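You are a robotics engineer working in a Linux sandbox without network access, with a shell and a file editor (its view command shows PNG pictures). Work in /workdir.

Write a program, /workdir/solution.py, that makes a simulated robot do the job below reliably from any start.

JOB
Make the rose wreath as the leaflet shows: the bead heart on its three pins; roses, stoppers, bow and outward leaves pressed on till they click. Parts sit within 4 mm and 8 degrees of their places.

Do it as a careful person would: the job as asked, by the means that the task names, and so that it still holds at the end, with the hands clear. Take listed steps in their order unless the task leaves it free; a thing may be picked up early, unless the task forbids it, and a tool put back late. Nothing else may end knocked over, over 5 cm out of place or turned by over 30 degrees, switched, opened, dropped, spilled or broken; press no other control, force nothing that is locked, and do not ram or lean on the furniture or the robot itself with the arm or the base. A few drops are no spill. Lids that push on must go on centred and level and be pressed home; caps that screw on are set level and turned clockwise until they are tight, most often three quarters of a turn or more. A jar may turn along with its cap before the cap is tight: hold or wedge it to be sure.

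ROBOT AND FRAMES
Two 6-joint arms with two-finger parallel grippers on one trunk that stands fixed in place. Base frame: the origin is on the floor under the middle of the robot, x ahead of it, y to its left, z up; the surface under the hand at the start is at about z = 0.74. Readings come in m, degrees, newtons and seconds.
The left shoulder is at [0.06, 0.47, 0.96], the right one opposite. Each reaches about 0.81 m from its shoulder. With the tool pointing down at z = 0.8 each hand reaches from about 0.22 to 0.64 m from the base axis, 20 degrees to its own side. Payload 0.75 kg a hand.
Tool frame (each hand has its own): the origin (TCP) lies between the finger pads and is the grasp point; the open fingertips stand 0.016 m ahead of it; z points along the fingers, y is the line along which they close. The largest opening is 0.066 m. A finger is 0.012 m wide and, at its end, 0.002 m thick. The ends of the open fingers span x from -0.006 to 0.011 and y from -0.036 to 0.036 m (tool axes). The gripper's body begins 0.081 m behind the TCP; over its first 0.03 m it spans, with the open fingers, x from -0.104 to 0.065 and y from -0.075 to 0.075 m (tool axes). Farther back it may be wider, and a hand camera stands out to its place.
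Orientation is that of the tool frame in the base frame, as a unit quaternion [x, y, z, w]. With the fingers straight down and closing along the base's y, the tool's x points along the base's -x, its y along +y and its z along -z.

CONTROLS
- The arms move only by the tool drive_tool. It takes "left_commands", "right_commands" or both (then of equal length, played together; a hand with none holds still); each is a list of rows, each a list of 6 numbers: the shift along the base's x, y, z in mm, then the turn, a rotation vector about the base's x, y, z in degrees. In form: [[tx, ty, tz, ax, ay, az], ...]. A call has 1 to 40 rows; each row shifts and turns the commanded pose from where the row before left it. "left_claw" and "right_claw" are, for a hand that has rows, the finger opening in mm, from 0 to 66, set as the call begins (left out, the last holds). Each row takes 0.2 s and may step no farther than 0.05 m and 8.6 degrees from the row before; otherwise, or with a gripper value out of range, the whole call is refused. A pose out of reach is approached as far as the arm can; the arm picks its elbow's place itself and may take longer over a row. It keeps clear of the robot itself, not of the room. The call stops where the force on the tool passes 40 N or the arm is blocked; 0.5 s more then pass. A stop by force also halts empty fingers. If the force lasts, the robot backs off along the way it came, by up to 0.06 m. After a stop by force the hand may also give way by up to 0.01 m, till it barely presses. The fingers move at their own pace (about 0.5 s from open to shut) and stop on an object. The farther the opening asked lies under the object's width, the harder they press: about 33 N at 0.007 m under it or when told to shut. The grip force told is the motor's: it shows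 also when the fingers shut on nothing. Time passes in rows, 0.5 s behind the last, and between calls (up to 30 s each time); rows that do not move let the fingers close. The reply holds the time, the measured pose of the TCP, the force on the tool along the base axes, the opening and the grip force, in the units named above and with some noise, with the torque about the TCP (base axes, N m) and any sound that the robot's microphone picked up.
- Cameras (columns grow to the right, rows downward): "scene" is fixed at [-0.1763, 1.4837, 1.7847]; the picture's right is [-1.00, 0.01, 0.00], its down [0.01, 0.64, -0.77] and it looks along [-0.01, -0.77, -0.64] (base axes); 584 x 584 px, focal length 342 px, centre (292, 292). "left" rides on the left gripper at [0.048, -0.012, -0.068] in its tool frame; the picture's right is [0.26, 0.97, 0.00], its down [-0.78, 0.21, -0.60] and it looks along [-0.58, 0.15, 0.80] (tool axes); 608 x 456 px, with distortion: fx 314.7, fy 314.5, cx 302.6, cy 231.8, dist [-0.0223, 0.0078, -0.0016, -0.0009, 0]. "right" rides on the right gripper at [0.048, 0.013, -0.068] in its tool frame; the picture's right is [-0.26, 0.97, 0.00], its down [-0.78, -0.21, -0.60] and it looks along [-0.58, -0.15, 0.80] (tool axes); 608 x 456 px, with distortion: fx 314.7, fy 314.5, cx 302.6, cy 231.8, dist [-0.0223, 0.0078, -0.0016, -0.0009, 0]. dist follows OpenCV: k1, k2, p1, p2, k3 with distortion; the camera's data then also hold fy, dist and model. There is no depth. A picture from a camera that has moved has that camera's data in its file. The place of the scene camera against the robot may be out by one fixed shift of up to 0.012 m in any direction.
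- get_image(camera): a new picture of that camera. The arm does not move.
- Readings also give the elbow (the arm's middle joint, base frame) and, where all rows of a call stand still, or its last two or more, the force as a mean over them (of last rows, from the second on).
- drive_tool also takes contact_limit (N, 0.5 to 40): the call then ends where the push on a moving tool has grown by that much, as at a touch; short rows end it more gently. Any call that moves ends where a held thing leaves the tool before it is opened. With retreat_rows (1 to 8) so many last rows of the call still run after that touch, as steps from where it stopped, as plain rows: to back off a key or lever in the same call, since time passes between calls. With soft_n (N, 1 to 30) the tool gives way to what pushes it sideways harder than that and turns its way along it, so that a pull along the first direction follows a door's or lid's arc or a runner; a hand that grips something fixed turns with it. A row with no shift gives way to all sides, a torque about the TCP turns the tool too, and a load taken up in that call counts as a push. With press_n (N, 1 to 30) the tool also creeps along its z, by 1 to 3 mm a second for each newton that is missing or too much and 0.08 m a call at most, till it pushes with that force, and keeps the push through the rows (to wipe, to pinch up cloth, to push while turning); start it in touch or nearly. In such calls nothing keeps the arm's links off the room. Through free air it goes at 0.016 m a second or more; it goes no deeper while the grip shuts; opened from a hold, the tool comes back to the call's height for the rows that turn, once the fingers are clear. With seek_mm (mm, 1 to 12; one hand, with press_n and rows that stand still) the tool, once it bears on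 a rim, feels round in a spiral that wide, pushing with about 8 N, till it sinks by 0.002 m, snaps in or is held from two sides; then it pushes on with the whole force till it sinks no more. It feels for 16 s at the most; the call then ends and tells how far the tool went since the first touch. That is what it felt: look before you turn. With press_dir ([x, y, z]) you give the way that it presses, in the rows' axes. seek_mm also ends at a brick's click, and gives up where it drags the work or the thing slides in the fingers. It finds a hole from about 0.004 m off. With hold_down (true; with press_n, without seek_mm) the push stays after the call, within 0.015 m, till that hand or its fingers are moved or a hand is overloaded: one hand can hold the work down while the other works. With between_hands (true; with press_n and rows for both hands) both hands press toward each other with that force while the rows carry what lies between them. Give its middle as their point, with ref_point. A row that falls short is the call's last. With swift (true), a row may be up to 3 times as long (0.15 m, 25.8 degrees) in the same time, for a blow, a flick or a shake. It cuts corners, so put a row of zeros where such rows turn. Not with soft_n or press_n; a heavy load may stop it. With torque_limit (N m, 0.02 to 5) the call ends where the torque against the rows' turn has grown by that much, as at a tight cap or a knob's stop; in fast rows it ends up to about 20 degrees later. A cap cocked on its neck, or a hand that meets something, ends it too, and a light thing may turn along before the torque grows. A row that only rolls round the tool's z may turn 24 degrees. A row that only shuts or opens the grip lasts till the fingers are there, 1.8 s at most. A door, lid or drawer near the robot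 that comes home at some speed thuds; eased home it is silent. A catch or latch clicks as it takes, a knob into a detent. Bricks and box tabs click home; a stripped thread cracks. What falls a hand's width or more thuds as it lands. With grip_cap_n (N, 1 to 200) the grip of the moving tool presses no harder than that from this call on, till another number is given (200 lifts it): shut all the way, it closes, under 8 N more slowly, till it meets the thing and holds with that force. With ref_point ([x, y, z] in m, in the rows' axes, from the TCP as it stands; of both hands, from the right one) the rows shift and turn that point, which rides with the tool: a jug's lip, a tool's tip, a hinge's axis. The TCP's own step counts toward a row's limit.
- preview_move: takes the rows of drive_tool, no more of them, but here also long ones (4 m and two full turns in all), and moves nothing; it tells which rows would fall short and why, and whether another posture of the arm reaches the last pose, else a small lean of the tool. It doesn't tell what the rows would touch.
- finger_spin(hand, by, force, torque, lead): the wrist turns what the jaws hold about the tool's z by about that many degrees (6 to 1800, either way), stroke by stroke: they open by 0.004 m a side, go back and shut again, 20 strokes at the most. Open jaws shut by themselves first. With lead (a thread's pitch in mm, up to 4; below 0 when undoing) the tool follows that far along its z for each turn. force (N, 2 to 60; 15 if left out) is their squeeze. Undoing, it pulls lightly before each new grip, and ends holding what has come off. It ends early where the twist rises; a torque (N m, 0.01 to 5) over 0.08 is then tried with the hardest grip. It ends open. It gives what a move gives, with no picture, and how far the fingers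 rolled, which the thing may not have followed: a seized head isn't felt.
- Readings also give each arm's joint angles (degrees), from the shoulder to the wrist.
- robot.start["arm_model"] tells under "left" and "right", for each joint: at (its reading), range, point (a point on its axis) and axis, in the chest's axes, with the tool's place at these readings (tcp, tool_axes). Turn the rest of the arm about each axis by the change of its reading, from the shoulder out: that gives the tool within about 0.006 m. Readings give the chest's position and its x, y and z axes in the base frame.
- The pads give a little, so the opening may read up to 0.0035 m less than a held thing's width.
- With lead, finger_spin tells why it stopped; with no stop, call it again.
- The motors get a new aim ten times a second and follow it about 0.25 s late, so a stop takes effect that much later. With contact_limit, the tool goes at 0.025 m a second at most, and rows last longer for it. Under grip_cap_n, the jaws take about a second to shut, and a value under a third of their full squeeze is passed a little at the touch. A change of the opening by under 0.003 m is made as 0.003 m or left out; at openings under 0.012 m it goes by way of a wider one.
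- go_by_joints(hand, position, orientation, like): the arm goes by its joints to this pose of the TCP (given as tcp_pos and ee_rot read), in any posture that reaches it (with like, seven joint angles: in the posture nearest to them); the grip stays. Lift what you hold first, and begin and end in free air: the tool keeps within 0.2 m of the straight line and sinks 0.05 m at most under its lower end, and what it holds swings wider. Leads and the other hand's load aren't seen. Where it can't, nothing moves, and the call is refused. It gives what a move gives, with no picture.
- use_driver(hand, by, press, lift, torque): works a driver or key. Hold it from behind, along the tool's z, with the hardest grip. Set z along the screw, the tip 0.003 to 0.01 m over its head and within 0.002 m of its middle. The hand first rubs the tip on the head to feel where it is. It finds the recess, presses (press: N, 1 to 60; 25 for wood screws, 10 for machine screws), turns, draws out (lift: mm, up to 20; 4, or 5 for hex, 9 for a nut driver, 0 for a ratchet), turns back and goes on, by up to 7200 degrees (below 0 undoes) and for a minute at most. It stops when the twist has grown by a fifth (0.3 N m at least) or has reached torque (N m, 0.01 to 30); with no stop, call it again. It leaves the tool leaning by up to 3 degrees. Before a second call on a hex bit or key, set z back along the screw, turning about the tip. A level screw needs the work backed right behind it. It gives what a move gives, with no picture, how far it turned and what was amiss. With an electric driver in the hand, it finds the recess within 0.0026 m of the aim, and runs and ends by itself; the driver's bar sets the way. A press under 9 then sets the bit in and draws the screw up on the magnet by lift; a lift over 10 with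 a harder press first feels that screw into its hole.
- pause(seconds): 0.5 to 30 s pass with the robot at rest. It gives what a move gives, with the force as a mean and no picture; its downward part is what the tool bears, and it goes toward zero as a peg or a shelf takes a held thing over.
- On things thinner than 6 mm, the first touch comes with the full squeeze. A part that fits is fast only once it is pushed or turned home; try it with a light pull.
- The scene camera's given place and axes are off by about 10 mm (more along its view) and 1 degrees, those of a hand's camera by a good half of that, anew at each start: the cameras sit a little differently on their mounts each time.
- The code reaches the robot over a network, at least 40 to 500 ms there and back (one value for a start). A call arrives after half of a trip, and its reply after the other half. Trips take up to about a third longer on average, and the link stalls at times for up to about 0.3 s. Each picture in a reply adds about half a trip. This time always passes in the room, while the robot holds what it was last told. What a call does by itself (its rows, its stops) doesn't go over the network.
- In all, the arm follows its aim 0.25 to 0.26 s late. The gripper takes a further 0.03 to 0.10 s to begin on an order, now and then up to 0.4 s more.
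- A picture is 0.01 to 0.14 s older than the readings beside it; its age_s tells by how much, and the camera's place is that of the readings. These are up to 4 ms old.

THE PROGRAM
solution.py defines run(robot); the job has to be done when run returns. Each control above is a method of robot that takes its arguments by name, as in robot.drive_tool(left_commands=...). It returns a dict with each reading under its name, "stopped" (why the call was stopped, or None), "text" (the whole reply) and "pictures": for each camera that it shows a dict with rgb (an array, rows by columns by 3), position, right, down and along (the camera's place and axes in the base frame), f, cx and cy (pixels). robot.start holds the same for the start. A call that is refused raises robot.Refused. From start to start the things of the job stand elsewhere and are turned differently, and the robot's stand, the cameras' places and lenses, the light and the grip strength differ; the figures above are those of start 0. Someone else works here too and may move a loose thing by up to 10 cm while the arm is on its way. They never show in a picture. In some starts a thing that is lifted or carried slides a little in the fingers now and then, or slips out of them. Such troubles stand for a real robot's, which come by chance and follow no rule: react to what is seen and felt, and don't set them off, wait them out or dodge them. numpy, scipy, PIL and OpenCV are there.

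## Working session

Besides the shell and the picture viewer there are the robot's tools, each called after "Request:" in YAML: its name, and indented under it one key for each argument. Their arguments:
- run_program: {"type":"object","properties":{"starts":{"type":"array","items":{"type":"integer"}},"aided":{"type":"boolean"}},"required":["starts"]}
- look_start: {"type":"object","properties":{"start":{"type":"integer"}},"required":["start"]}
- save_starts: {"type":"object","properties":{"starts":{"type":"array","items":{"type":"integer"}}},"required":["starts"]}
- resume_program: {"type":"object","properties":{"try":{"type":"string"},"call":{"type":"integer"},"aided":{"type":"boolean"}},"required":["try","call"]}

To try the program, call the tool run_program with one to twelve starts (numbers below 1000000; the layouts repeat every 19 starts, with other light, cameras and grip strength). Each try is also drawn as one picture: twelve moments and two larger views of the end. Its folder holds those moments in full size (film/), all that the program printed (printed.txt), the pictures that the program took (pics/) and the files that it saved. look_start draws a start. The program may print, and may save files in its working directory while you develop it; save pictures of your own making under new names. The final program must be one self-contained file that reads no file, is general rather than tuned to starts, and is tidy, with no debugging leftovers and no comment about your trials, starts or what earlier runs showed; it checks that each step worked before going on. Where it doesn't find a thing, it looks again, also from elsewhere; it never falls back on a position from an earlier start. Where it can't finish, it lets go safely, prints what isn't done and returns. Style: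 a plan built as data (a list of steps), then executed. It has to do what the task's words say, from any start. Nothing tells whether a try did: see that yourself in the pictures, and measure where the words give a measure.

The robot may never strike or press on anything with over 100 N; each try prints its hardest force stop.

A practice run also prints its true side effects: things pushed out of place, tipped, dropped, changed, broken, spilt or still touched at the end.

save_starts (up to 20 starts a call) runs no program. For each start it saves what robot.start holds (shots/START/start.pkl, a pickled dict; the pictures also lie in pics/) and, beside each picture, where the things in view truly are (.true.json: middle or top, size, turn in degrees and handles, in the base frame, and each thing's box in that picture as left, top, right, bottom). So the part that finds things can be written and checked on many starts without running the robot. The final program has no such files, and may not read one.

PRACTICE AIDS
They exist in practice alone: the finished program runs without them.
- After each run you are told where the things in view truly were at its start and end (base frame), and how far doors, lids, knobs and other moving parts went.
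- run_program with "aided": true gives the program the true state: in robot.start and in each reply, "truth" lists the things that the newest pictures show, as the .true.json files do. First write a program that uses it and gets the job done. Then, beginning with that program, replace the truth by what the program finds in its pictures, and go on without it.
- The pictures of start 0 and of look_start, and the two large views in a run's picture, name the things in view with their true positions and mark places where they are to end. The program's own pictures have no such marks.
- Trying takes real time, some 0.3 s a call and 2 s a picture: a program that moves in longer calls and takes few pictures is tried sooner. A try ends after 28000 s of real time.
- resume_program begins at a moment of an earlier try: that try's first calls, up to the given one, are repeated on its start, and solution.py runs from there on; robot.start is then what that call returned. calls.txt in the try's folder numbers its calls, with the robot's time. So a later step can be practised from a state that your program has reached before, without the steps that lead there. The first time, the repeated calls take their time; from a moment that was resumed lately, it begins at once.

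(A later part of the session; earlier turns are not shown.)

```bash
cd /workdir; sed -i 's/^FORCED=.*/FORCED={}/' dev/e8.py; python3 dev/final.py; wc dev/final_out.py; cat src/a_base.py src/b_arm.py src/c_view.py
```

```text
 1863 11679 93231 dev/final_out.py
import contextlib
import functools
import itertools
from collections import Counter, namedtuple

import cv2
import numpy as np
from scipy.ndimage import map_coordinates
from scipy.optimize import least_squares
from scipy.spatial import ConvexHull
from scipy.spatial.transform import Rotation

TABLE = 0.74
HANDS = ("left", "right")
inv = np.linalg.inv
norm = np.linalg.norm
rad = np.radians


class Trouble(Exception):
    """A step did not go as planned."""


FAULTS = (Trouble, ValueError, cv2.error)  # the last two come of a picture that shows nothing of what is fitted to it


# ---------------------------------------------------------------- poses

def rot_about(axis, angle):
    i, j = (axis + 1) % 3, (axis + 2) % 3
    m = np.zeros(np.shape(angle) + (3, 3))
    m[..., axis, axis] = 1
    m[..., i, i] = m[..., j, j] = np.cos(angle)
    m[..., j, i], m[..., i, j] = np.sin(angle), -np.sin(angle)
    return m


rot_x, rot_y, rot_z = (functools.partial(rot_about, axis) for axis in range(3))


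def frame(rot=np.eye(3), pos=(0, 0, 0)):
    m = np.zeros(rot.shape[:-2] + (4, 4))
    m[..., :3, :3], m[..., :3, 3], m[..., 3, 3] = rot, pos, 1
    return m


def twist(v):
    """The pose with shift v[:3] and rotation vector v[3:]."""
    return frame(cv2.Rodrigues(np.array(v[3:6], float))[0], v[:3])


def turn_between(a, b):
    """Rotation vector, in base axes, that turns pose a into pose b."""
    return Rotation.from_matrix(b[:3, :3] @ a[:3, :3].T).as_rotvec()


def distance(a, b):
    return norm(a[:3, 3] - b[:3, 3])


def level(x, y, z, yaw):
    return frame(rot_z(yaw), (x, y, z))


def shifted(m, d):
    return frame(m[:3, :3], m[:3, 3] + d)


def raised(m, dz):
    return shifted(m, (0, 0, dz))


def apply(m, points):
    return np.asarray(points) @ m[:3, :3].T + m[:3, 3]


def yaw_of(m):
    return np.arctan2(m[1, 0] - m[0, 1], m[0, 0] + m[1, 1])


def tool_pose(pos, heading, lean, roll=0.0):
    """Fingers down, the camera looking along heading, the fingertips swung that way by lean and sideways by roll."""
    return frame(rot_z(heading) @ rot_y(np.pi - lean) @ rot_x(roll), pos)


def box(xs, ys, zs):
    """The points of a grid, from millimetres."""
    return np.array(list(itertools.product(xs, ys, zs))) / 1000


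def circle(radius, z=0.0, n=24):
    a = np.arange(n) * 2 * np.pi / n
    return np.c_[radius * np.cos(a), radius * np.sin(a), np.full(n, z)]
def say(*a):  #dbg
    print(*[np.round(x, 2).tolist() if isinstance(x, (float, np.floating, np.ndarray)) else x for x in a])  #dbg
def note(tag, **kw):  #dbg
    if NOTES: NOTES[0](tag, **kw)  #dbg
NOTES = []  #dbg
# ---------------------------------------------------------------- arms

class Arm:
    """One arm: its kinematics, their calibration, and motion that allows for soft joints with friction.

    Joint vectors q are the motors' readings: pan, shoulder, elbow, roll, pitch, spin.
    Poses are true ones unless a name says otherwise."""

    UPPER, CRANK, FORE, HAND = np.hypot(0.3, 0.05955), np.arctan2(0.05955, 0.3), 0.3, 0.1997
    LOW, HIGH = rad([-170, -100, 22, -120, 7, -174]), rad([170, 70, 172, 120, 124, 174])
    PLAY = rad([0.21, 0.62, 0.42, 0.08, 0.04, 0.22])
    STIFFNESS = np.array([43, 265, 227, 10.4, 37, 10.4])
    LENS = {"left": (0.0475, -0.0126, -0.0678), "right": (0.0475, 0.0126, -0.0678)}

    def __init__(self, robot, side):
        self.robot, self.side, self.reply = robot, side, robot.start
        model = robot.start["arm_model"][side]
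        self.shoulder = np.array(robot.start["chest position"]) + model["point"][1]
        told = frame(Rotation.from_matrix(np.transpose(model["tool_axes"])).as_matrix(), robot.start[side + "_tcp_pos"])
        camera = camera_pose(robot.start["pictures"][side])
        self.told_mount = frame(told[:3, :3].T @ camera[:3, :3], self.LENS[side])
        self.camera_shift = (camera - told @ self.told_mount)[:3, 3]
        self.mat_colour = mat_colour(robot.start["pictures"][side]["rgb"])
        self.play, self.sent, self.sounds = np.zeros(6), self.joints, ""
        self.set_errors(np.zeros(18))

    def set_errors(self, errors):
        """Camera mount (6), joint zeros (6) and the place of the arm's foot (6)."""
        self.errors = errors
        self.mount = twist(np.r_[errors[:3], 0, 0, 0]) @ self.told_mount @ twist(np.r_[0, 0, 0, errors[3:6]])
        self.zeros = errors[6:12]
        self.foot = frame(pos=self.shoulder) @ twist(errors[12:]) @ frame(pos=-self.shoulder)

    def forward(self, q):
        """The pose that the motors tell at these joint angles."""
        upper = rot_z(q[..., 0]) @ rot_y(q[..., 1])
        fore = upper @ rot_y(q[..., 2])
        tool = fore @ rot_z(q[..., 3]) @ rot_y(q[..., 4]) @ rot_z(q[..., 5])
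        reach = upper @ [np.sin(self.CRANK), 0, np.cos(self.CRANK)] * self.UPPER + fore[..., 2] * self.FORE
        return frame(tool, self.shoulder + reach + tool[..., 2] * self.HAND)

    def inverse(self, m, least_bend=0.0):
        """Joint angles for a told pose or an array of them. Poses too far off are drawn in toward the shoulder."""
        x, y, z = np.moveaxis(m[..., :3, 3] - m[..., :3, 2] * self.HAND - self.shoulder, -1, 0)
        cosine = (x * x + y * y + z * z - self.UPPER ** 2 - self.FORE ** 2) / (2 * self.UPPER * self.FORE)
        bend = np.arccos(np.clip(cosine, -1, np.cos(least_bend)))
        pan = np.arctan2(y, x)
        slope = np.arctan2(np.hypot(x, y), z)
        slope = slope + np.arctan2(self.UPPER * np.sin(bend), self.FORE + self.UPPER * np.cos(bend))
        along = np.stack([np.cos(pan) * np.sin(slope), np.sin(pan) * np.sin(slope), np.cos(slope)], -1)
        across = np.stack([-np.sin(pan), np.cos(pan), 0 * pan], -1)
        r = np.stack([np.cross(across, along), across, along], -2) @ m[..., :3, :3]
        return np.stack([pan, slope - bend - self.CRANK, bend + self.CRANK, np.arctan2(r[..., 1, 2], r[..., 0, 2]),
                         np.arccos(np.clip(r[..., 2, 2], -1, 1)), np.arctan2(r[..., 2, 1], -r[..., 2, 0])], -1)

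    def pose_at(self, q):
        return self.foot @ self.forward(q + self.zeros)

    def joints_for(self, m):
        return self.inverse(inv(self.foot) @ m, self.LOW[2] - self.CRANK - 0.001) - self.zeros

    def eased(self, m, bend=36):
        """The pose, drawn in as far as it takes to keep the elbow bent by so many degrees."""
        return self.foot @ self.forward(self.inverse(inv(self.foot) @ m, rad(bend)))

    def margin(self, m):
        """How far the joints stay from their limits at this pose, in radians."""
        q = self.inverse(inv(self.foot) @ m) - self.zeros
        return np.minimum(q - self.LOW, self.HIGH - q).min(-1)

    def jacobian(self, q, point):
        """How a point that rides with the tool moves, and how the tool turns, with each joint."""
        here = self.pose_at(q)
        steps = [self.pose_at(q + d) for d in np.eye(6) * 1e-5]
        return np.array([np.r_[apply(m, point) - apply(here, point), turn_between(here, m)] for m in steps]).T / 1e-5

    def bearing(self, pos):
        return np.arctan2(pos[1] - self.shoulder[1], pos[0] - self.shoulder[0])

    def read(self, name):
        return self.reply[f"{self.side}_{name}"]

    @property
    def joints(self):
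        return self.inverse(frame(Rotation.from_quat(self.read("ee_rot")).as_matrix(), self.read("tcp_pos")))

    @property
    def pose(self):
        return self.pose_at(self.joints)

    def settle(self):
        """Wait till the readings stand still: a picture taken any sooner does not match them."""
        for _ in range(5):
            before = self.read("tcp_pos")
            self.send([], rest=1)
            if norm(np.subtract(self.read("tcp_pos"), before)) < 0.0004:
                break

    def look(self):
        self.settle()
        return View(self, self.robot.get_image(camera=self.side)["pictures"][self.side])

    def send(self, commands, rest=2, claw=None):
        """Command these joint angles row by row. Returns why the call was stopped, if it was."""
        rows, last = [], self.sent
        for q in commands:
            a, b = self.forward(last), self.forward(q)
            n = max(distance(a, b) / 0.045, norm(turn_between(a, b)) / rad(8), abs(q - last).max() / rad(12))
            poses = self.forward(np.linspace(last, q, int(n) + 2))
            for a, b in zip(poses, poses[1:]):
                rows.append(np.r_[(b - a)[:3, 3] * 1000, np.degrees(turn_between(a, b))].tolist())
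            last = q
        rows += [[0.0] * 6] * rest
        self.sent = last
        options = {} if claw is None else {self.side + "_claw": float(min(claw, 0.066) * 1000)}
        for first in range(0, len(rows), 40):
            try:
                self.reply = self.robot.drive_tool(**{self.side + "_commands": rows[first:first + 40]}, **options)
            except self.robot.Refused as refusal:
                self.sent = self.joints
                raise Trouble(f"a move was refused: {refusal}") from refusal
            self.sounds += str(self.reply.get("heard") or "")
            if self.reply["stopped"]:
                self.sent, self.play = self.joints, np.zeros(6)
                break
        return self.reply["stopped"]

    def follow(self, path, trust=1.0, **options):
        """Go through these joint angles, each joint led by its friction's play.

        Trust is how far the joints' readings tell where the last command lies: not at all while the tool presses."""
        at, commands = self.joints, []
        self.sent = self.sent + trust * (at + self.play - self.sent)
        for q in path:
            moves = abs(q - at) > rad(0.04)
            self.play, at = np.where(moves, np.sign(q - at) * self.PLAY, self.play), np.where(moves, q, at)
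            commands.append(at + self.play)
        return self.send(commands, **options)

    def line(self, start, end, step):
        """Joint angles along a straight line between two poses."""
        q0, q1 = self.joints_for(start), self.joints_for(end)
        n = int(max(distance(start, end) / step, abs(q1 - q0).max() / rad(7))) + 1
        poses = self.pose_at(np.linspace(q0, q1, n + 1))
        poses[:, :3, 3] = np.linspace(start[:3, 3], end[:3, 3], n + 1)
        return list(self.joints_for(poses[1:]))

    def glide(self, pose, step=0.02, **options):
        return self.follow(self.line(self.pose, pose, step), **options)

    def steer(self, pose, point):
        """Joint angles that bring a point of the tool to where it is in this pose, with elbow and roll left alone."""
        q, used = self.joints, [0, 1, 4, 5]
        for _ in range(2):
            here = self.pose_at(q)
            miss = np.r_[apply(pose, point) - apply(here, point), turn_between(here, pose)[2]]
            q[used] += np.linalg.solve(self.jacobian(q, point)[np.ix_([0, 1, 2, 5], used)], miss)
        return q

    def nudge(self, pose, point, **options):
        q = self.steer(pose, point)
        rows = int(norm(apply(pose, point) - apply(self.pose, point)) / 0.005) + 1
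        return self.follow(np.linspace(self.joints, q, rows + 1)[1:], **options)

    def relax(self):
        """Take the command back to where the joints stand."""
        self.send([self.joints], rest=1)
        self.play = np.zeros(6)

    def load(self, point, force):
        """How far the commands have to lead the joints for this point of the tool to push down with a force."""
        return -force * self.jacobian(self.joints, point)[2] / self.STIFFNESS


# ---------------------------------------------------------------- pictures

# One finger in the tool's frame, y counted from its inner face.
FINGER = np.vstack([box((-3, 8), (0, 2.8), (16.8,)), box((-25, 22), (5, 27), (-50,)), box((-25, 22), (5, 27), (-60,))])


def camera_pose(picture):
    axes = np.transpose([picture["right"], picture["down"], picture["along"]])
    return frame(Rotation.from_matrix(axes).as_matrix(), picture["position"])


def tints(rgb):
    """How much warmer than grey a colour is, and how much greener, whatever its brightness."""
    r, g, b = np.moveaxis(np.log(rgb + 6.0), -1, 0)
    return r - b, g - (r + b) / 2


def mat_colour(rgb):
    """The colour of the work mat: the bluest of the well-lit surfaces."""
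    colours = blur(rgb.astype(np.float32), 2)[::4, ::4].reshape(-1, 3)
    warm, green = tints(colours)
    own = colours.mean(1) > 0.45 * np.percentile(colours.mean(1), 95)
    own &= warm < np.percentile(warm[own], 3) + 0.16
    own &= green < np.percentile(green[own], 10) + 0.05
    return np.median(colours[own], 0)


class View:
    """A picture of a hand camera, with the arm's joints as it was taken. The mat is grey (120) in it."""

    def __init__(self, arm, picture):
        self.arm, self.raw = arm, picture["rgb"]
        self.joints = arm.inverse(shifted(camera_pose(picture), -arm.camera_shift) @ inv(arm.told_mount))
        self.opening = arm.read("grip_width")
        self.focal = np.array([picture["f"], picture["fy"]])
        self.centre = np.array([picture["cx"], picture["cy"]]) - 0.5
        self.dist = np.array(picture["dist"][:4])
        self.refresh()
        fingers = [(FINGER + (0, self.opening / 2, 0)) * (1, side, 1) for side in (1, -1)]
        self.fingers = cv2.dilate(self.cover(fingers, self.tool), disc(9))
        self.hidden = self.fingers

    def hide(self, mask):
        self.hidden = self.hidden | mask

    def refresh(self):
        self.tool = self.arm.pose_at(self.joints)
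        self.camera = self.tool @ self.arm.mount

    @property
    def rgb(self):
        return self.raw * (120 / self.arm.mat_colour).astype(np.float32)

    def project(self, points, camera=None):
        camera = self.camera if camera is None else camera
        p = (np.asarray(points) - camera[:3, 3]) @ camera[:3, :3]
        x, y = (np.clip(p[..., i] / np.maximum(p[..., 2], 1e-3), -9, 9) for i in (0, 1))
        k1, k2, p1, p2 = self.dist
        r2 = np.minimum(x * x + y * y, 4)
        k = 1 + k1 * r2 + k2 * r2 * r2
        bent = [x * k + 2 * p1 * x * y + p2 * (r2 + 2 * x * x), y * k + p1 * (r2 + 2 * y * y) + 2 * p2 * x * y]
        return np.stack(bent, -1) * self.focal + self.centre

    def rays(self, pixels):
        flat = (np.reshape(pixels, (-1, 1, 2)) - self.centre) / self.focal
        flat = cv2.undistortPoints(flat, np.eye(3), self.dist).reshape(-1, 2)
        return np.c_[flat, np.ones(len(flat))] @ self.camera[:3, :3].T

    def on_plane(self, pixels, z):
        d = self.rays(pixels)
        return self.camera[:3, 3] + d * ((z - self.camera[2, 3]) / np.minimum(d[:, 2], -1e-3))[:, None]

    def inside(self, pixels, border=3):
        size = np.array(self.raw.shape[1::-1])
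        return ((pixels > border) & (pixels < size - 1 - border)).all(-1)

    def cover(self, pieces, pose):
        """Mask of the pixels that these convex pieces cover."""
        mask = np.zeros(self.raw.shape[:2], np.uint8)
        for piece in pieces:
            corners = hull(self.project(apply(pose, piece)))
            cv2.fillConvexPoly(mask, np.round(corners * 16).astype(np.int32), 1, shift=4)
        return mask

    def tinted(self, warm, green):
        """Mask of the pixels whose tints lie in these ranges."""
        smooth = blur(self.rgb, 0.9)
        w, g = tints(smooth)
        return np.float32((warm[0] < w) & (w < warm[1]) & (green[0] < g) & (g < green[1]) & (smooth.max(2) > 38))


def sample(image, pixels):
    pixels = np.asarray(pixels, np.float32)
    if not pixels.size:
        return np.zeros(pixels.shape[:-1] + image.shape[2:], image.dtype)
    grid = pixels.reshape(len(pixels), -1, 2)
    values = cv2.remap(image, grid[..., 0], grid[..., 1], cv2.INTER_LINEAR, borderMode=cv2.BORDER_REPLICATE)
    return values.reshape(pixels.shape[:-1] + image.shape[2:])


def disc(size):
    return cv2.getStructuringElement(cv2.MORPH_ELLIPSE, (size, size))


def blur(image, sigma):
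    return cv2.GaussianBlur(image, (0, 0), sigma)


def hull(pixels):
    return cv2.convexHull(np.asarray(pixels, np.float32))[:, 0]
```

```bash
cd /workdir; cat src/d_calib.py src/e_shapes.py src/f_find.py
```

```text
# ---------------------------------------------------------------- the form and the calibration on it

def mirrored(*pairs):
    return [(x / 1000, s * y / 1000) for x, y in pairs for s in ((1, -1) if y else (1,))]


# The form's own frame: on the bench, x from the heart's tip toward its notch.
RED_PEGS = mirrored((30, 27))
CREAM_PEGS = mirrored((82, 36), (-61, 0))
PINK_PEGS = mirrored((78, 91), (27, 80), (-19, 28))
LEAF_PEGS = mirrored((140.7, 97.9), (39.3, 150.1))
BOW_PEG = (-0.126, 0.0)
PINS = mirrored((123, 0), (-46, 85))
PAD, RIM = 0.024, 0.023
ROSE_PEG_TOP, RIM_PEG_TOP, PIN_TOP = 0.044, 0.038, 0.041
GREEN_PEGS = ([(*p, PAD, ROSE_PEG_TOP) for p in RED_PEGS + CREAM_PEGS + PINK_PEGS]
              + [(*p, RIM, RIM_PEG_TOP) for p in LEAF_PEGS + [BOW_PEG]])
PAD_PEGS = len(RED_PEGS + CREAM_PEGS + PINK_PEGS)
PEG_MIDDLES = np.array([(x, y, (foot + top) / 2 - 0.0006) for x, y, foot, top in GREEN_PEGS])
PEG_SHAPES = np.array([np.vstack([circle(0.0025, foot, 12), circle(0.0025, top - 0.0035, 12), circle(0.001, top, 12)])
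                       + (x, y, 0) for x, y, foot, top in GREEN_PEGS])
ERROR_SPREAD = np.r_[[0.006] * 3, [0.008] * 3, 0.02, 0.008, 0.008, 0.05, 0.05, 0.05, [0.004] * 3, 0.003, 0.003, 0.001]


def green_spots(view):
    """Small dark green spots on a lighter ground, as rows of column, row and area."""
    smooth = blur(view.rgb, 0.8)
    red = smooth[..., 0]
    ground = cv2.morphologyEx(red, cv2.MORPH_CLOSE, disc(23))
    count, labels, boxes, middles = cv2.connectedComponentsWithStats(np.uint8((red < 0.62 * ground) & (ground > 45)))
    spots = []
    for i in range(1, count):
        x, y, w, h, area = boxes[i]
        if not 12 < area < 1200 or max(w, h) > 75 or not view.inside(np.array([[x, y], [x + w, y + h]]), 1).all():
            continue
        own = labels[y:y + h, x:x + w] == i
        r, g, b = smooth[y:y + h, x:x + w][own].mean(0)
        if g > 0.85 * r and b < 0.9 * g and area > 0.8 * cv2.contourArea(hull(np.argwhere(own))):
            spots.append((*middles[i], area))
    return np.reshape(spots, (-1, 3))


def guess_form(view):
    """The form's pose by the pattern of its pegs, and how many of them agree."""
    spots = green_spots(view)
    found = view.on_plane(spots[:, :2], TABLE + PEG_MIDDLES[0, 2]) @ [1, 1j, 0] if len(spots) else []
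    pegs = PEG_MIDDLES @ [1, 1j, 0]
    best, pose = 0, None
    first, second = np.array(list(itertools.permutations(range(PAD_PEGS), 2))).T
    for a, b in itertools.combinations(found, 2):
        if not 0.04 < abs(b - a) < 0.13:
            continue
        turns = (b - a) / (pegs[second] - pegs[first])
        for turn, i in zip(turns, first):
            if abs(abs(turn) - 1) < 0.12:
                placed = a + (pegs - pegs[i]) * turn
                score = np.exp(-(abs(placed[:, None] - found).min(1) / 0.007) ** 2).sum()
                if score > best:
                    origin = a - pegs[i] * turn
                    best, pose = score, level(origin.real, origin.imag, TABLE, np.angle(turn))
    return pose, best


def match_pegs(view, form, slack):
    """Note in the view which pegs it shows and where their middles are. Slack is in pixels. Returns their number."""
    blobs = green_spots(view)
    if len(blobs) < 3:
        return 0
    points, spots = apply(form, PEG_MIDDLES), blobs[:, :2]
    pixels = view.project(points)
    shifts = (spots[:, None] - pixels).reshape(-1, 2)
    shifts = np.vstack([shifts[norm(shifts, axis=1) < slack], [0, 0]])
    gaps = norm(pixels[None, :, None] + shifts[:, None, None] - spots, axis=3).min(2)
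    pixels = pixels + shifts[np.exp(-(gaps / min(9, slack)) ** 2).sum(1).argmax()]
    camera = view.camera
    for limit in (12, 7, 3):
        gaps = norm(pixels[:, None] - spots, axis=2)
        seen = np.flatnonzero(gaps.min(1) < min(limit, slack))
        own = gaps.argmin(1)[seen]
        if len(seen) < 3:
            return 0
        fit = least_squares(lambda v: np.r_[(view.project(points[seen], view.camera @ twist(v)) - spots[own]).ravel(),
                                            v / np.repeat([0.01, 0.05], 3)], np.zeros(6), loss="soft_l1")
        camera = view.camera @ twist(fit.x)
        pixels = view.project(points, camera)
    whole, middles = [], []
    for peg, spot in zip(seen, blobs[own]):
        m = cv2.moments(hull(view.project(apply(form, PEG_SHAPES[peg]), camera)))
        if 0.7 < spot[2] / m["m00"] < 1.45:
            whole.append(peg)
            middles.append(spot[:2] + pixels[peg] - np.array([m["m10"], m["m01"]]) / m["m00"])
    view.pegs, view.peg_pixels = np.array(whole, int), np.reshape(middles, (-1, 2))
    return len(whole)


def peg_gaps(view, form):
    """How far the pegs of a view are, in pixels, from where this pose of the form puts them."""
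    return view.project(apply(form, PEG_MIDDLES[view.pegs])) - view.peg_pixels


def adjust(arms, views, form):
    """Fit both arms' errors and the form's pose to the pegs seen in the views. Returns that pose."""
    def unpack(x):
        for i, arm in enumerate(arms):
            arm.set_errors(x[3 + 18 * i:21 + 18 * i] * ERROR_SPREAD)
        for view in views:
            view.refresh()
        return form @ level(x[0] * 0.02, x[1] * 0.02, 0, x[2] * 0.1)

    def misfit(x):
        pose = unpack(x)
        gaps = [peg_gaps(view, pose) / np.where(view.pegs < PAD_PEGS, 0.7, 1.5)[:, None] for view in views]
        return np.r_[np.concatenate(gaps).ravel(), x[:3] * 0.1, x[3:]]

    start = np.concatenate([np.zeros(3)] + [arm.errors / ERROR_SPREAD for arm in arms])
    return unpack(least_squares(misfit, start, loss="soft_l1", f_scale=1.5, ftol=1e-4).x)


# ---------------------------------------------------------------- shapes
# A shape is a list of convex pieces, each given by its corners. A part's frame lies at the mouth of its socket.

def corners(text):
    """Lists of points from millimetres: points are parted by commas, lists by semicolons."""
    return [np.array([point.split() for point in piece.split(",")], float) / 1000 for piece in text.split(";")]


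def lathe(*rings):
    return np.vstack([circle(radius / 1000, z / 1000, 16) for radius, z in rings])


def both_sides(*pieces):
    return [piece * (1, side, 1) for piece in pieces for side in (1, -1)]


def squashed(pieces, across, ratio):
    """The shape as the fingers flatten it along a direction."""
    return [piece + np.outer(piece @ across, across) * (ratio - 1) for piece in pieces]


PETALS = corners("""
    19.3 18.7 22.1, 12 24.1 22.7, 6.6 28.8 21.9, 2.9 29.7 22.9, -1.4 28.1 25.2, -6.6 22.6 26.3;
    17 -20.1 26.6, 23.1 -16.2 23.7, 25.7 -14 24.2, 27.6 -11.3 26.2, 27.8 -7.2 27.3, 25 -1.4 26.9;
    -2.7 -20.8 29, 5.1 -20.8 35.2, 10.1 -23.7 28, 14 -23 28, 19.2 -18.6 25.9, 18.9 -14 27.7;
    -23.1 -1.3 27, -21.4 -7.5 29.4, -19.2 -12.2 29.3, -21.3 -15.4 20.6, -18.9 -18.5 22.2, -11.8 -20.5 22.4;
    -6.2 24.7 29.9, -12.1 25.7 26.3, -16.5 23.9 24.9, -16.8 16.5 32.4, -20.9 13.5 26.9, -24.2 7.1 28.6;
    -20.1 14.9 27.1, -23.2 9.9 27.5, -24.6 5.2 30.6, -24.6 0.3 22.5, -22.3 -5.6 27.1, -20.9 -11.6 27.1;
    21.3 -10.4 33, 22.1 -9.3 33.1, 26.8 -0.8 29.7, 27.1 2.4 28.9, 25.5 5.2 29.3, 21.7 10.7 27.5;
    20.2 6 29.6, 22.1 9.6 27.8, 18.3 20.2 22.2, 17.2 17.9 27.4, 10.1 20.1 33.9, 6.6 21.7 30.6;
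    -18.9 -14.8 27, -14.8 -21.5 29.7, -12.4 -23.5 31.3, -8.6 -24 32.1, -3.4 -22.7 33, 2 -20.3 32.7;
    -11.4 17.6 35.9, -17.1 18.8 30.2, -23.2 10.1 26.9, -25 3.2 30.6, -19 -1.1 33.4, -17.1 -7.1 31.6;
    -1.6 -17.7 35.8, 3.9 -22.3 31.6, 10.9 -22.9 31, 15.3 -16.8 35.9, 17.9 -12.2 35.6, 16.8 -5.9 36.2;
    12 17.6 37.3, 6.6 20.4 32.6, -0.6 21.6 32.7, -9.6 25.5 28.4, -12.5 19.9 32.6, -12.4 13.1 34.8""")
BLOOM = [lathe((16.2, 11.8), (21, 22)), lathe((10, 30), (15.6, 38), (8.3, 41))]
ROSE = [np.vstack([petal, petal.mean(0) * (0.3, 0.3, 0) + (0, 0, 0.014)]) for petal in PETALS] + BLOOM
CALYX, CALYX_TINTS = [lathe((10.5, 0), (14.5, 9))], ((0.1, 9), (0.19, 9))
STOPPER = [lathe((7, 0), (8.7, 2.9), (8.7, 14.5), (6.6, 18.7))]
SPRIG = [lathe((8, 0), (8, 16.4), (5.1, 19))] + corners("""
    4.8 2.6 4.5, 8.3 13.6 6.4, 13.7 20.8 9.5, 22.1 25 8, 31 25.3 6, 41.6 22.8 5.6, 47.6 19.2 3, 45.1 13.6 5.6,
    37.9 6.2 8.9, 29.6 1.1 11.5, 21.5 -2.5 6.3, 13.3 -2.8 6;
    4.4 -2.8 4.4, 13.4 3.1 5.9, 21.7 3.9 6, 32.4 3.9 9, 40.2 -3.1 5.8, 45.8 -12.1 5.3, 47.6 -19.3 2.9, 41.3 -21.7 5.8,
    29.3 -21.4 9.5, 21.2 -19.4 8.1, 14.5 -16.1 6.6, 9 -11.1 4.2""")
BOW = [lathe((8.8, 0), (8.8, 17.9), (5.9, 20.7))] + both_sides(*corners("""
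    3 6.5 9.9, -2 5 8.5, 3 7 7, -2 7 7, 11 42 9, -15 42 10, 10.9 39 15.5, -15 40 15, 11.5 38 4, -15 38 6, 7.2 25 14,
    -9.5 24 15, 7 26 3.5, -7 27 3.5;
    -5 1 4, -3.1 5.7 3.7, -39.9 30.2 3.5, -35.3 18.8 5.8;
    -5.1 -1.4 5.3, -3 4 4, -36.8 19.4 4.7, -46.3 11.1 2.5"""))
BEAD_LINE, = corners("""
    -103.6 0, -94.9 11.7, -84 22.2, -73.2 32.6, -62.4 42.9, -51.5 53.4, -40.6 63.8, -29.7 74.2, -18.8 84.7, -8 95,
    2.9 105.5, 14.2 115.5, 26.8 123.5, 40.9 128.5, 55.6 130.7, 70.6 129.6, 84.9 125.2, 98.1 118.1, 109.4 108.1,
    118.4 96.2, 124.8 82.7, 127.9 68, 127.9 53.1, 125 38.2, 118.7 24.5, 109.8 12.5, 102.4 0""")
BEAD_MIDDLES = np.array([(x, y, 0.009) for x, y in np.vstack([BEAD_LINE, BEAD_LINE[-2:0:-1] * (1, -1)])])
BEAD = lathe(*[(7.2 * np.cos(a), 7.2 * np.sin(a)) for a in rad([-72, -36, 0, 36, 72])])
BEADS = [BEAD + middle for middle in BEAD_MIDDLES]
FORM_LINE, = corners("""
    -141 0, -136.1 7.2, -88.9 51.9, -43.5 96, 5.5 142.9, 15 151.4, 34.1 162.2, 59.8 168.4, 89.7 166.1, 117.9 154,
    138.9 134.8, 152.1 112.9, 159.1 85.8, 157.3 56.8, 150.4 40.1, 138.3 11, 133.7 0""")
FORM = both_sides(np.array([(x, y, z) for z in (0.0062, 0.0206) for x, y in FORM_LINE]))

# How a thing looks: its shape, the ranges of its tints, the mix of red, green and blue in which it stands out,
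# the height of its widest level, in how many turns it is looked for, and the tilts at which it can come to rest.
Look = namedtuple("Look", "pieces warm green mix plane turns tilts", defaults=[(0,)])
LOOKS = {
    "red rose": Look(ROSE, (1.0, 9), (-9, -0.55), (1, -1, 0), 0.028, 1, (0, 62, 180)),
    "cream rose": Look(ROSE, (0.3, 0.95), (-0.03, 0.19), (1, 0, -1), 0.028, 1, (0, 62, 180)),
    "pink rose": Look(ROSE, (0.26, 1.05), (-0.3, -0.035), (1, -0.3, -0.7), 0.028, 1, (0, 62, 180)),
    "stopper": Look(STOPPER, (0.9, 9), (-9, -0.5), (1, -1, 0), 0.011, 1, (0, 90, 180)),
    "leaf sprig": Look(SPRIG, (0.38, 9), (0.2, 9), (-0.4, 1, -0.6), 0.008, 24),
    "bow": Look(BOW, (0.45, 0.9), (-0.52, -0.27), (1, -1, 0), 0.007, 36),
    "bead heart": Look(BEADS, (0.2, 0.6), (-0.06, 0.09), (1, 0, -0.6), 0.009, 120),
    "form": Look(FORM, (0.28, 9), (-9, 9), (1, 0, -1), 0.018, 72),
}


# ---------------------------------------------------------------- finding things

CELL = 0.002
Fit = namedtuple("Fit", "pose quality seen")
ON_BENCH = np.array([0.01, 0.01, 1e-5, 1e-4, 1e-4, 0.3])


class Area:
    """A rectangle of the bench, as a grid of cells: rows along x, columns along y."""

    def __init__(self, low, high):
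        self.low = np.array(low[:2], float)
        self.points = np.stack(np.meshgrid(*[np.arange(a, b, CELL) for a, b in zip(self.low, high)], indexing="ij"), -1)

    @classmethod
    def around(cls, pos, reach):
        return cls(pos[:2] - reach, pos[:2] + reach)

    def plan(self, views, images, height):
        """The images of the views laid on a level plane: their sum, and how many show each cell."""
        total, count = np.zeros((2, *self.points.shape[:2]), np.float32)
        for view, image in zip(views, images):
            eye = view.camera[:3, 3]
            reach = 1.6 * (eye[2] - TABLE - height)
            (i, k), (j, m) = self.cells([eye - reach, eye + reach])
            if i < k and j < m:
                points = self.points[i:k + 1, j:m + 1]
                pixels = view.project(np.dstack([points, np.full(points.shape[:2], TABLE + height)]))
                near = norm(points - eye[:2], axis=2) < reach
                seen = near & view.inside(pixels) & (sample(view.hidden, pixels) == 0)
                total[i:k + 1, j:m + 1] += sample(image, pixels) * seen
                count[i:k + 1, j:m + 1] += seen
        return total, count

    def cells(self, points):
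        index = np.round((np.asarray(points)[..., :2] - self.low) / CELL).astype(int)
        return tuple(np.moveaxis(np.clip(index, 0, np.array(self.points.shape[:2]) - 1), -1, 0))


def footprint(pieces, yaw):
    half = int(max(norm(piece[:, :2], axis=1).max() for piece in pieces) / CELL) + 8
    mask = np.zeros((2 * half + 1,) * 2, np.uint8)
    for piece in pieces:
        cells = hull((piece @ rot_z(yaw).T)[:, 1::-1] / CELL + half)
        cv2.fillConvexPoly(mask, np.round(cells * 16).astype(np.int32), 1, shift=4)
    return mask


@functools.cache
def stencils(kind):
    """For each turn of a thing, weights that add up its footprint and take off a band around it."""
    look, result = LOOKS[kind], []
    for yaw in np.arange(look.turns) * 2 * np.pi / look.turns:
        inner = footprint(look.pieces, yaw)
        band = cv2.dilate(inner, disc(13)) - cv2.dilate(inner, disc(3))
        result.append((yaw, (inner / inner.sum() - band / band.sum()).astype(np.float32)))
    return result


def best_matches(area, evidence, patterns, least):
    """Poses at which one of the patterns matches the evidence best, with their scores, the best first."""
    if evidence.max() <= 0:
        return []
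    score, yaws = np.full(evidence.shape, -1.0, np.float32), np.zeros(evidence.shape)
    for yaw, pattern in patterns:
        match = cv2.filter2D(evidence.astype(np.float32), -1, pattern, borderType=cv2.BORDER_CONSTANT)
        yaws[match > score] = yaw
        score = np.maximum(score, match)
    peaks = np.argwhere((score > least) & (score == cv2.dilate(score, disc(15))))
    found = [(score[i, j], level(*area.points[i, j], TABLE, yaws[i, j])) for i, j in peaks]
    return sorted(found, key=lambda match: -match[0])


def spot(views, kind, area, least):
    """Rough poses of upright things of this kind, by colour and footprint."""
    look = LOOKS[kind]
    total, count = area.plan(views, [view.tinted(look.warm, look.green) - 0.5 for view in views], look.plane)
    return best_matches(area, total / np.maximum(count, 1), stencils(kind), least)


def resting(kind, rot):
    """The pose in which a part with this turn touches the plane z = 0, with its middle over the origin."""
    pieces = LOOKS[kind].pieces
    points = np.vstack(CALYX + BLOOM if pieces is ROSE else pieces) @ rot.T
    return frame(rot, -np.r_[points.mean(0)[:2], points[:, 2].min()])


def lying(views, kind, point):
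    """How a round part rests near a point of the bench, upright or not, and how well its colours bear that out."""
    look, results = LOOKS[kind], []
    middle, shifts = point + (0, 0, look.plane), Area.around(np.zeros(2), 0.044).points @ np.eye(2, 3)
    layers = [(view, view.project(middle + shifts) - view.project(middle), 2 * view.tinted(look.warm, look.green) - 1,
               4 * view.tinted(*CALYX_TINTS) - 2) for view in views]
    for tilt in look.tilts:
        for yaw in rad(np.arange(0, 360, 8 if tilt % 180 else 360)):
            pose = level(*point, yaw) @ resting(kind, rot_x(rad(tilt)))
            score, area = np.zeros(shifts.shape[:2]), 1e-9
            for view, moves, coloured, green in layers:
                body, calyx = view.cover(look.pieces, pose), view.cover(CALYX if look.pieces is ROSE else [], pose)
                if apply(inv(pose), view.camera[:3, 3])[2] > 0:
                    calyx &= 1 - body
                scale = norm(view.camera[:3, 3] - middle) ** 2
                area += (body & (1 - view.hidden)).sum() * scale
                for mask, evidence in ((body & (1 - calyx), coloured), (calyx, green)):
                    x, y, w, h = cv2.boundingRect(mask)
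                    if w:
                        stamp = np.float32(mask[y:y + h, x:x + w])
                        sums = cv2.filter2D(evidence * (1 - view.hidden), -1, stamp, anchor=(0, 0))
                        score += sample(sums, moves + (x, y)) * scale
            results.append((score.max(), area, shifted(pose, shifts.reshape(-1, 3)[score.argmax()])))
    score, area, pose = max(results, key=lambda result: result[0])
    return pose, score / area


def lying_stopper(views, point):
    """How a stopper rests at a point: its outline tells the axis, and the dark mouth which end is which."""
    sights, results = [Sight(view, STOPPER, LOOKS["stopper"].mix) for view in views], []
    for tilt, yaw in [(0, 0), (180, 0)] + [(90, yaw) for yaw in range(0, 360, 30)]:
        pivot = level(*point[:2], TABLE, rad(yaw))
        pose, score, _ = fit(sights, pivot @ resting("stopper", rot_x(rad(tilt))), ON_BENCH, (8, 5, 3, 3), pivot)
        for view in views:
            eye, red = apply(inv(pose), view.camera[:3, 3]), blur(view.rgb[..., 0], 0.5) + 1
            mouth, rim = (sample(red, view.project(apply(pose, circle(radius, n=12)))) for radius in (0.001, 0.0055))
            score += 0.3 * max(-eye[2] / norm(eye) - 0.25, 0) * (0.8 - mouth.min() / np.median(rim))
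        results.append((score, pose))
    return max(results, key=lambda result: result[0])[1]


class Sight:
    """A shape as one view shows it. It finds the edges of the picture next to the shape's outline."""

    def __init__(self, view, pieces, mix, hidden=0, weight=1.0):
        self.view, self.pieces, self.weight = view, pieces, weight
        self.image = blur(view.rgb @ np.float32(mix), 0.7)
        self.hidden = view.hidden | hidden

    def outline(self, pose):
        """Points of the outline that are in sight, with their pixels and normals."""
        view, points, normals = self.view, [], []
        mask = np.zeros(self.image.shape, np.uint8)
        for piece in self.pieces:
            pixels = view.project(apply(pose, piece))
            a = cv2.convexHull(pixels.astype(np.float32), returnPoints=False)[:, 0]
            b = np.roll(a, -1)
            cv2.fillConvexPoly(mask, np.round(pixels[a] * 16).astype(np.int32), 1, shift=4)
            edges = pixels[b] - pixels[a]
            lengths = norm(edges, axis=1)
            ends = np.cumsum(lengths)
            along = np.arange(1.5, ends[-1], max(3, ends[-1] / 400))
            i = np.searchsorted(ends, along)
            share = ((ends[i] - along) / lengths[i])[:, None]
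            points.append(piece[a[i]] * share + piece[b[i]] * (1 - share))
            normals.append(edges[i, ::-1] * (1, -1) / lengths[i, None])
        points, normals = apply(pose, np.vstack(points)), np.vstack(normals)
        pixels = view.project(points)
        seen = view.inside(pixels, 6) & (sample(mask, pixels + 2.2 * normals) == 0)
        seen &= sample(self.hidden, pixels + 3 * normals) + sample(self.hidden, pixels - 3 * normals) == 0
        return points[seen], pixels[seen], normals[seen]

    def gaps(self, pixels, normals, reach):
        """How far outward the picture's edge lies from each pixel, and whether there is one within reach."""
        steps = np.arange(-reach - 2, reach + 2.1, 0.5)
        profile = sample(self.image, pixels[:, None] + steps[:, None] * normals[:, None])
        fall, steps = profile[:, :-4] - profile[:, 4:], steps[2:-2]
        best = (fall * np.exp(-0.5 * (steps / reach) ** 2)).argmax(1)
        top = fall[np.arange(len(fall)), best]
        weights = np.clip(fall - 0.5 * top[:, None], 0, None) * (abs(steps - steps[best, None]) <= 2.5)
        return weights @ steps / (weights.sum(1) + 1e-9), (top > 3.5) & (abs(steps[best]) < reach)


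def fit(sights, pose, spread=ON_BENCH, reaches=(12, 8, 5, 3, 3), pivot=None):
    """Move a pose till the outlines lie on the pictures' edges.

    Spread tells how far it is likely to be off along and about the axes of the pivot (its own frame if none)."""
    pivot = pose if pivot is None else pivot
    rest, x = inv(pivot) @ pose, np.zeros(6)
    for reach in reaches:
        rows, misses, hits = [np.eye(6)], [-x], []
        for sight in sights:
            points, pixels, normals = sight.outline(pose)
            gaps, found = sight.gaps(pixels, normals, reach)
            slopes = np.stack([((sight.view.project(points + d * 1e-5) - pixels) * normals).sum(1) * 1e5
                               for d in pivot[:3, :3].T], 1)
            levers = (points - pivot[:3, 3]) @ pivot[:3, :3] - x[:3] * spread[:3]
            weights = found * sight.weight / 2 / np.hypot(1, gaps / (0.25 * reach + 0.3))
            rows.append(np.c_[slopes, np.cross(levers, slopes)] * spread * weights[:, None])
            misses.append(gaps * weights)
            hits.append(found * np.exp(-0.5 * (gaps / 1.6) ** 2))
        x = x + np.linalg.lstsq(np.vstack(rows), np.concatenate(misses), rcond=None)[0]
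        pose = pivot @ twist(x * spread) @ rest
    hits = np.concatenate(hits)
    return Fit(pose, hits.sum() / (len(hits) + 2), len(hits))


def best_fit(results):
    return max(results, key=lambda result: result.quality)


def fit_turned(sights, pose, spread=ON_BENCH):
    """Like fit, for a shape whose turn about its axis is unknown."""
    pose = fit(sights, pose, spread * (1, 1, 1, 1, 1, 1e-3), (16, 12, 12)).pose
    tries = [fit(sights, pose @ level(0, 0, 0, yaw), spread, (8, 4)) for yaw in rad(np.arange(0, 360, 10))]
    tries.sort(key=lambda result: -result.quality)
    return best_fit(fit(sights, result.pose, spread, (6, 4, 3)) for result in tries[:4])


def texture(view):
    grey = np.log(blur(view.rgb.sum(2), 1.0) + 20)
    detail = grey - blur(grey, 5)
    return np.clip(128 + 50 * detail / np.sqrt(blur(detail ** 2, 7) + 0.02 ** 2), 0, 255).astype(np.uint8)


def follow_texture(before, pieces, grip, now, spread, pivot):
    """Where a held part is in the tool's frame now, by how its markings have moved since the view before."""
    mask = cv2.erode(before.cover(pieces, before.tool @ grip) & (1 - before.fingers), disc(15))
    images = texture(before), texture(now)
    old = cv2.goodFeaturesToTrack(images[0], 90, 0.02, 7, mask=mask, blockSize=7)
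    if old is None or len(old) < 12:
        return Fit(grip, 0.0, 0)
    new, found, _ = cv2.calcOpticalFlowPyrLK(*images, old, None, winSize=(19, 19), maxLevel=2)
    to_part = inv(before.tool @ grip)
    eye, rays = apply(to_part, before.camera[:3, 3]), before.rays(old[:, 0]) @ to_part[:3, :3].T
    faces = ConvexHull(np.vstack(pieces)).equations
    slopes = rays @ faces[:, :3].T
    depths = np.where(slopes < 0, -(faces[:, :3] @ eye + faces[:, 3]) / np.minimum(slopes, -1e-9), 0).max(1) + 0.002
    points = apply(inv(pivot) @ grip, eye + rays * depths[:, None])

    def misses(x):
        return (now.project(apply(now.tool @ pivot @ twist(x * spread), points)) - new[:, 0]) * found

    x = np.zeros(6)
    for scale in (6.0, 1.0):
        x = least_squares(lambda x: np.r_[misses(x).ravel() / 1.5, x], x, loss="cauchy", f_scale=scale).x
    agreeing = (norm(misses(x), axis=1) < 1.5) & (found[:, 0] > 0)
    return Fit(pivot @ twist(x * spread) @ inv(pivot) @ grip, agreeing.mean(), len(old))
```

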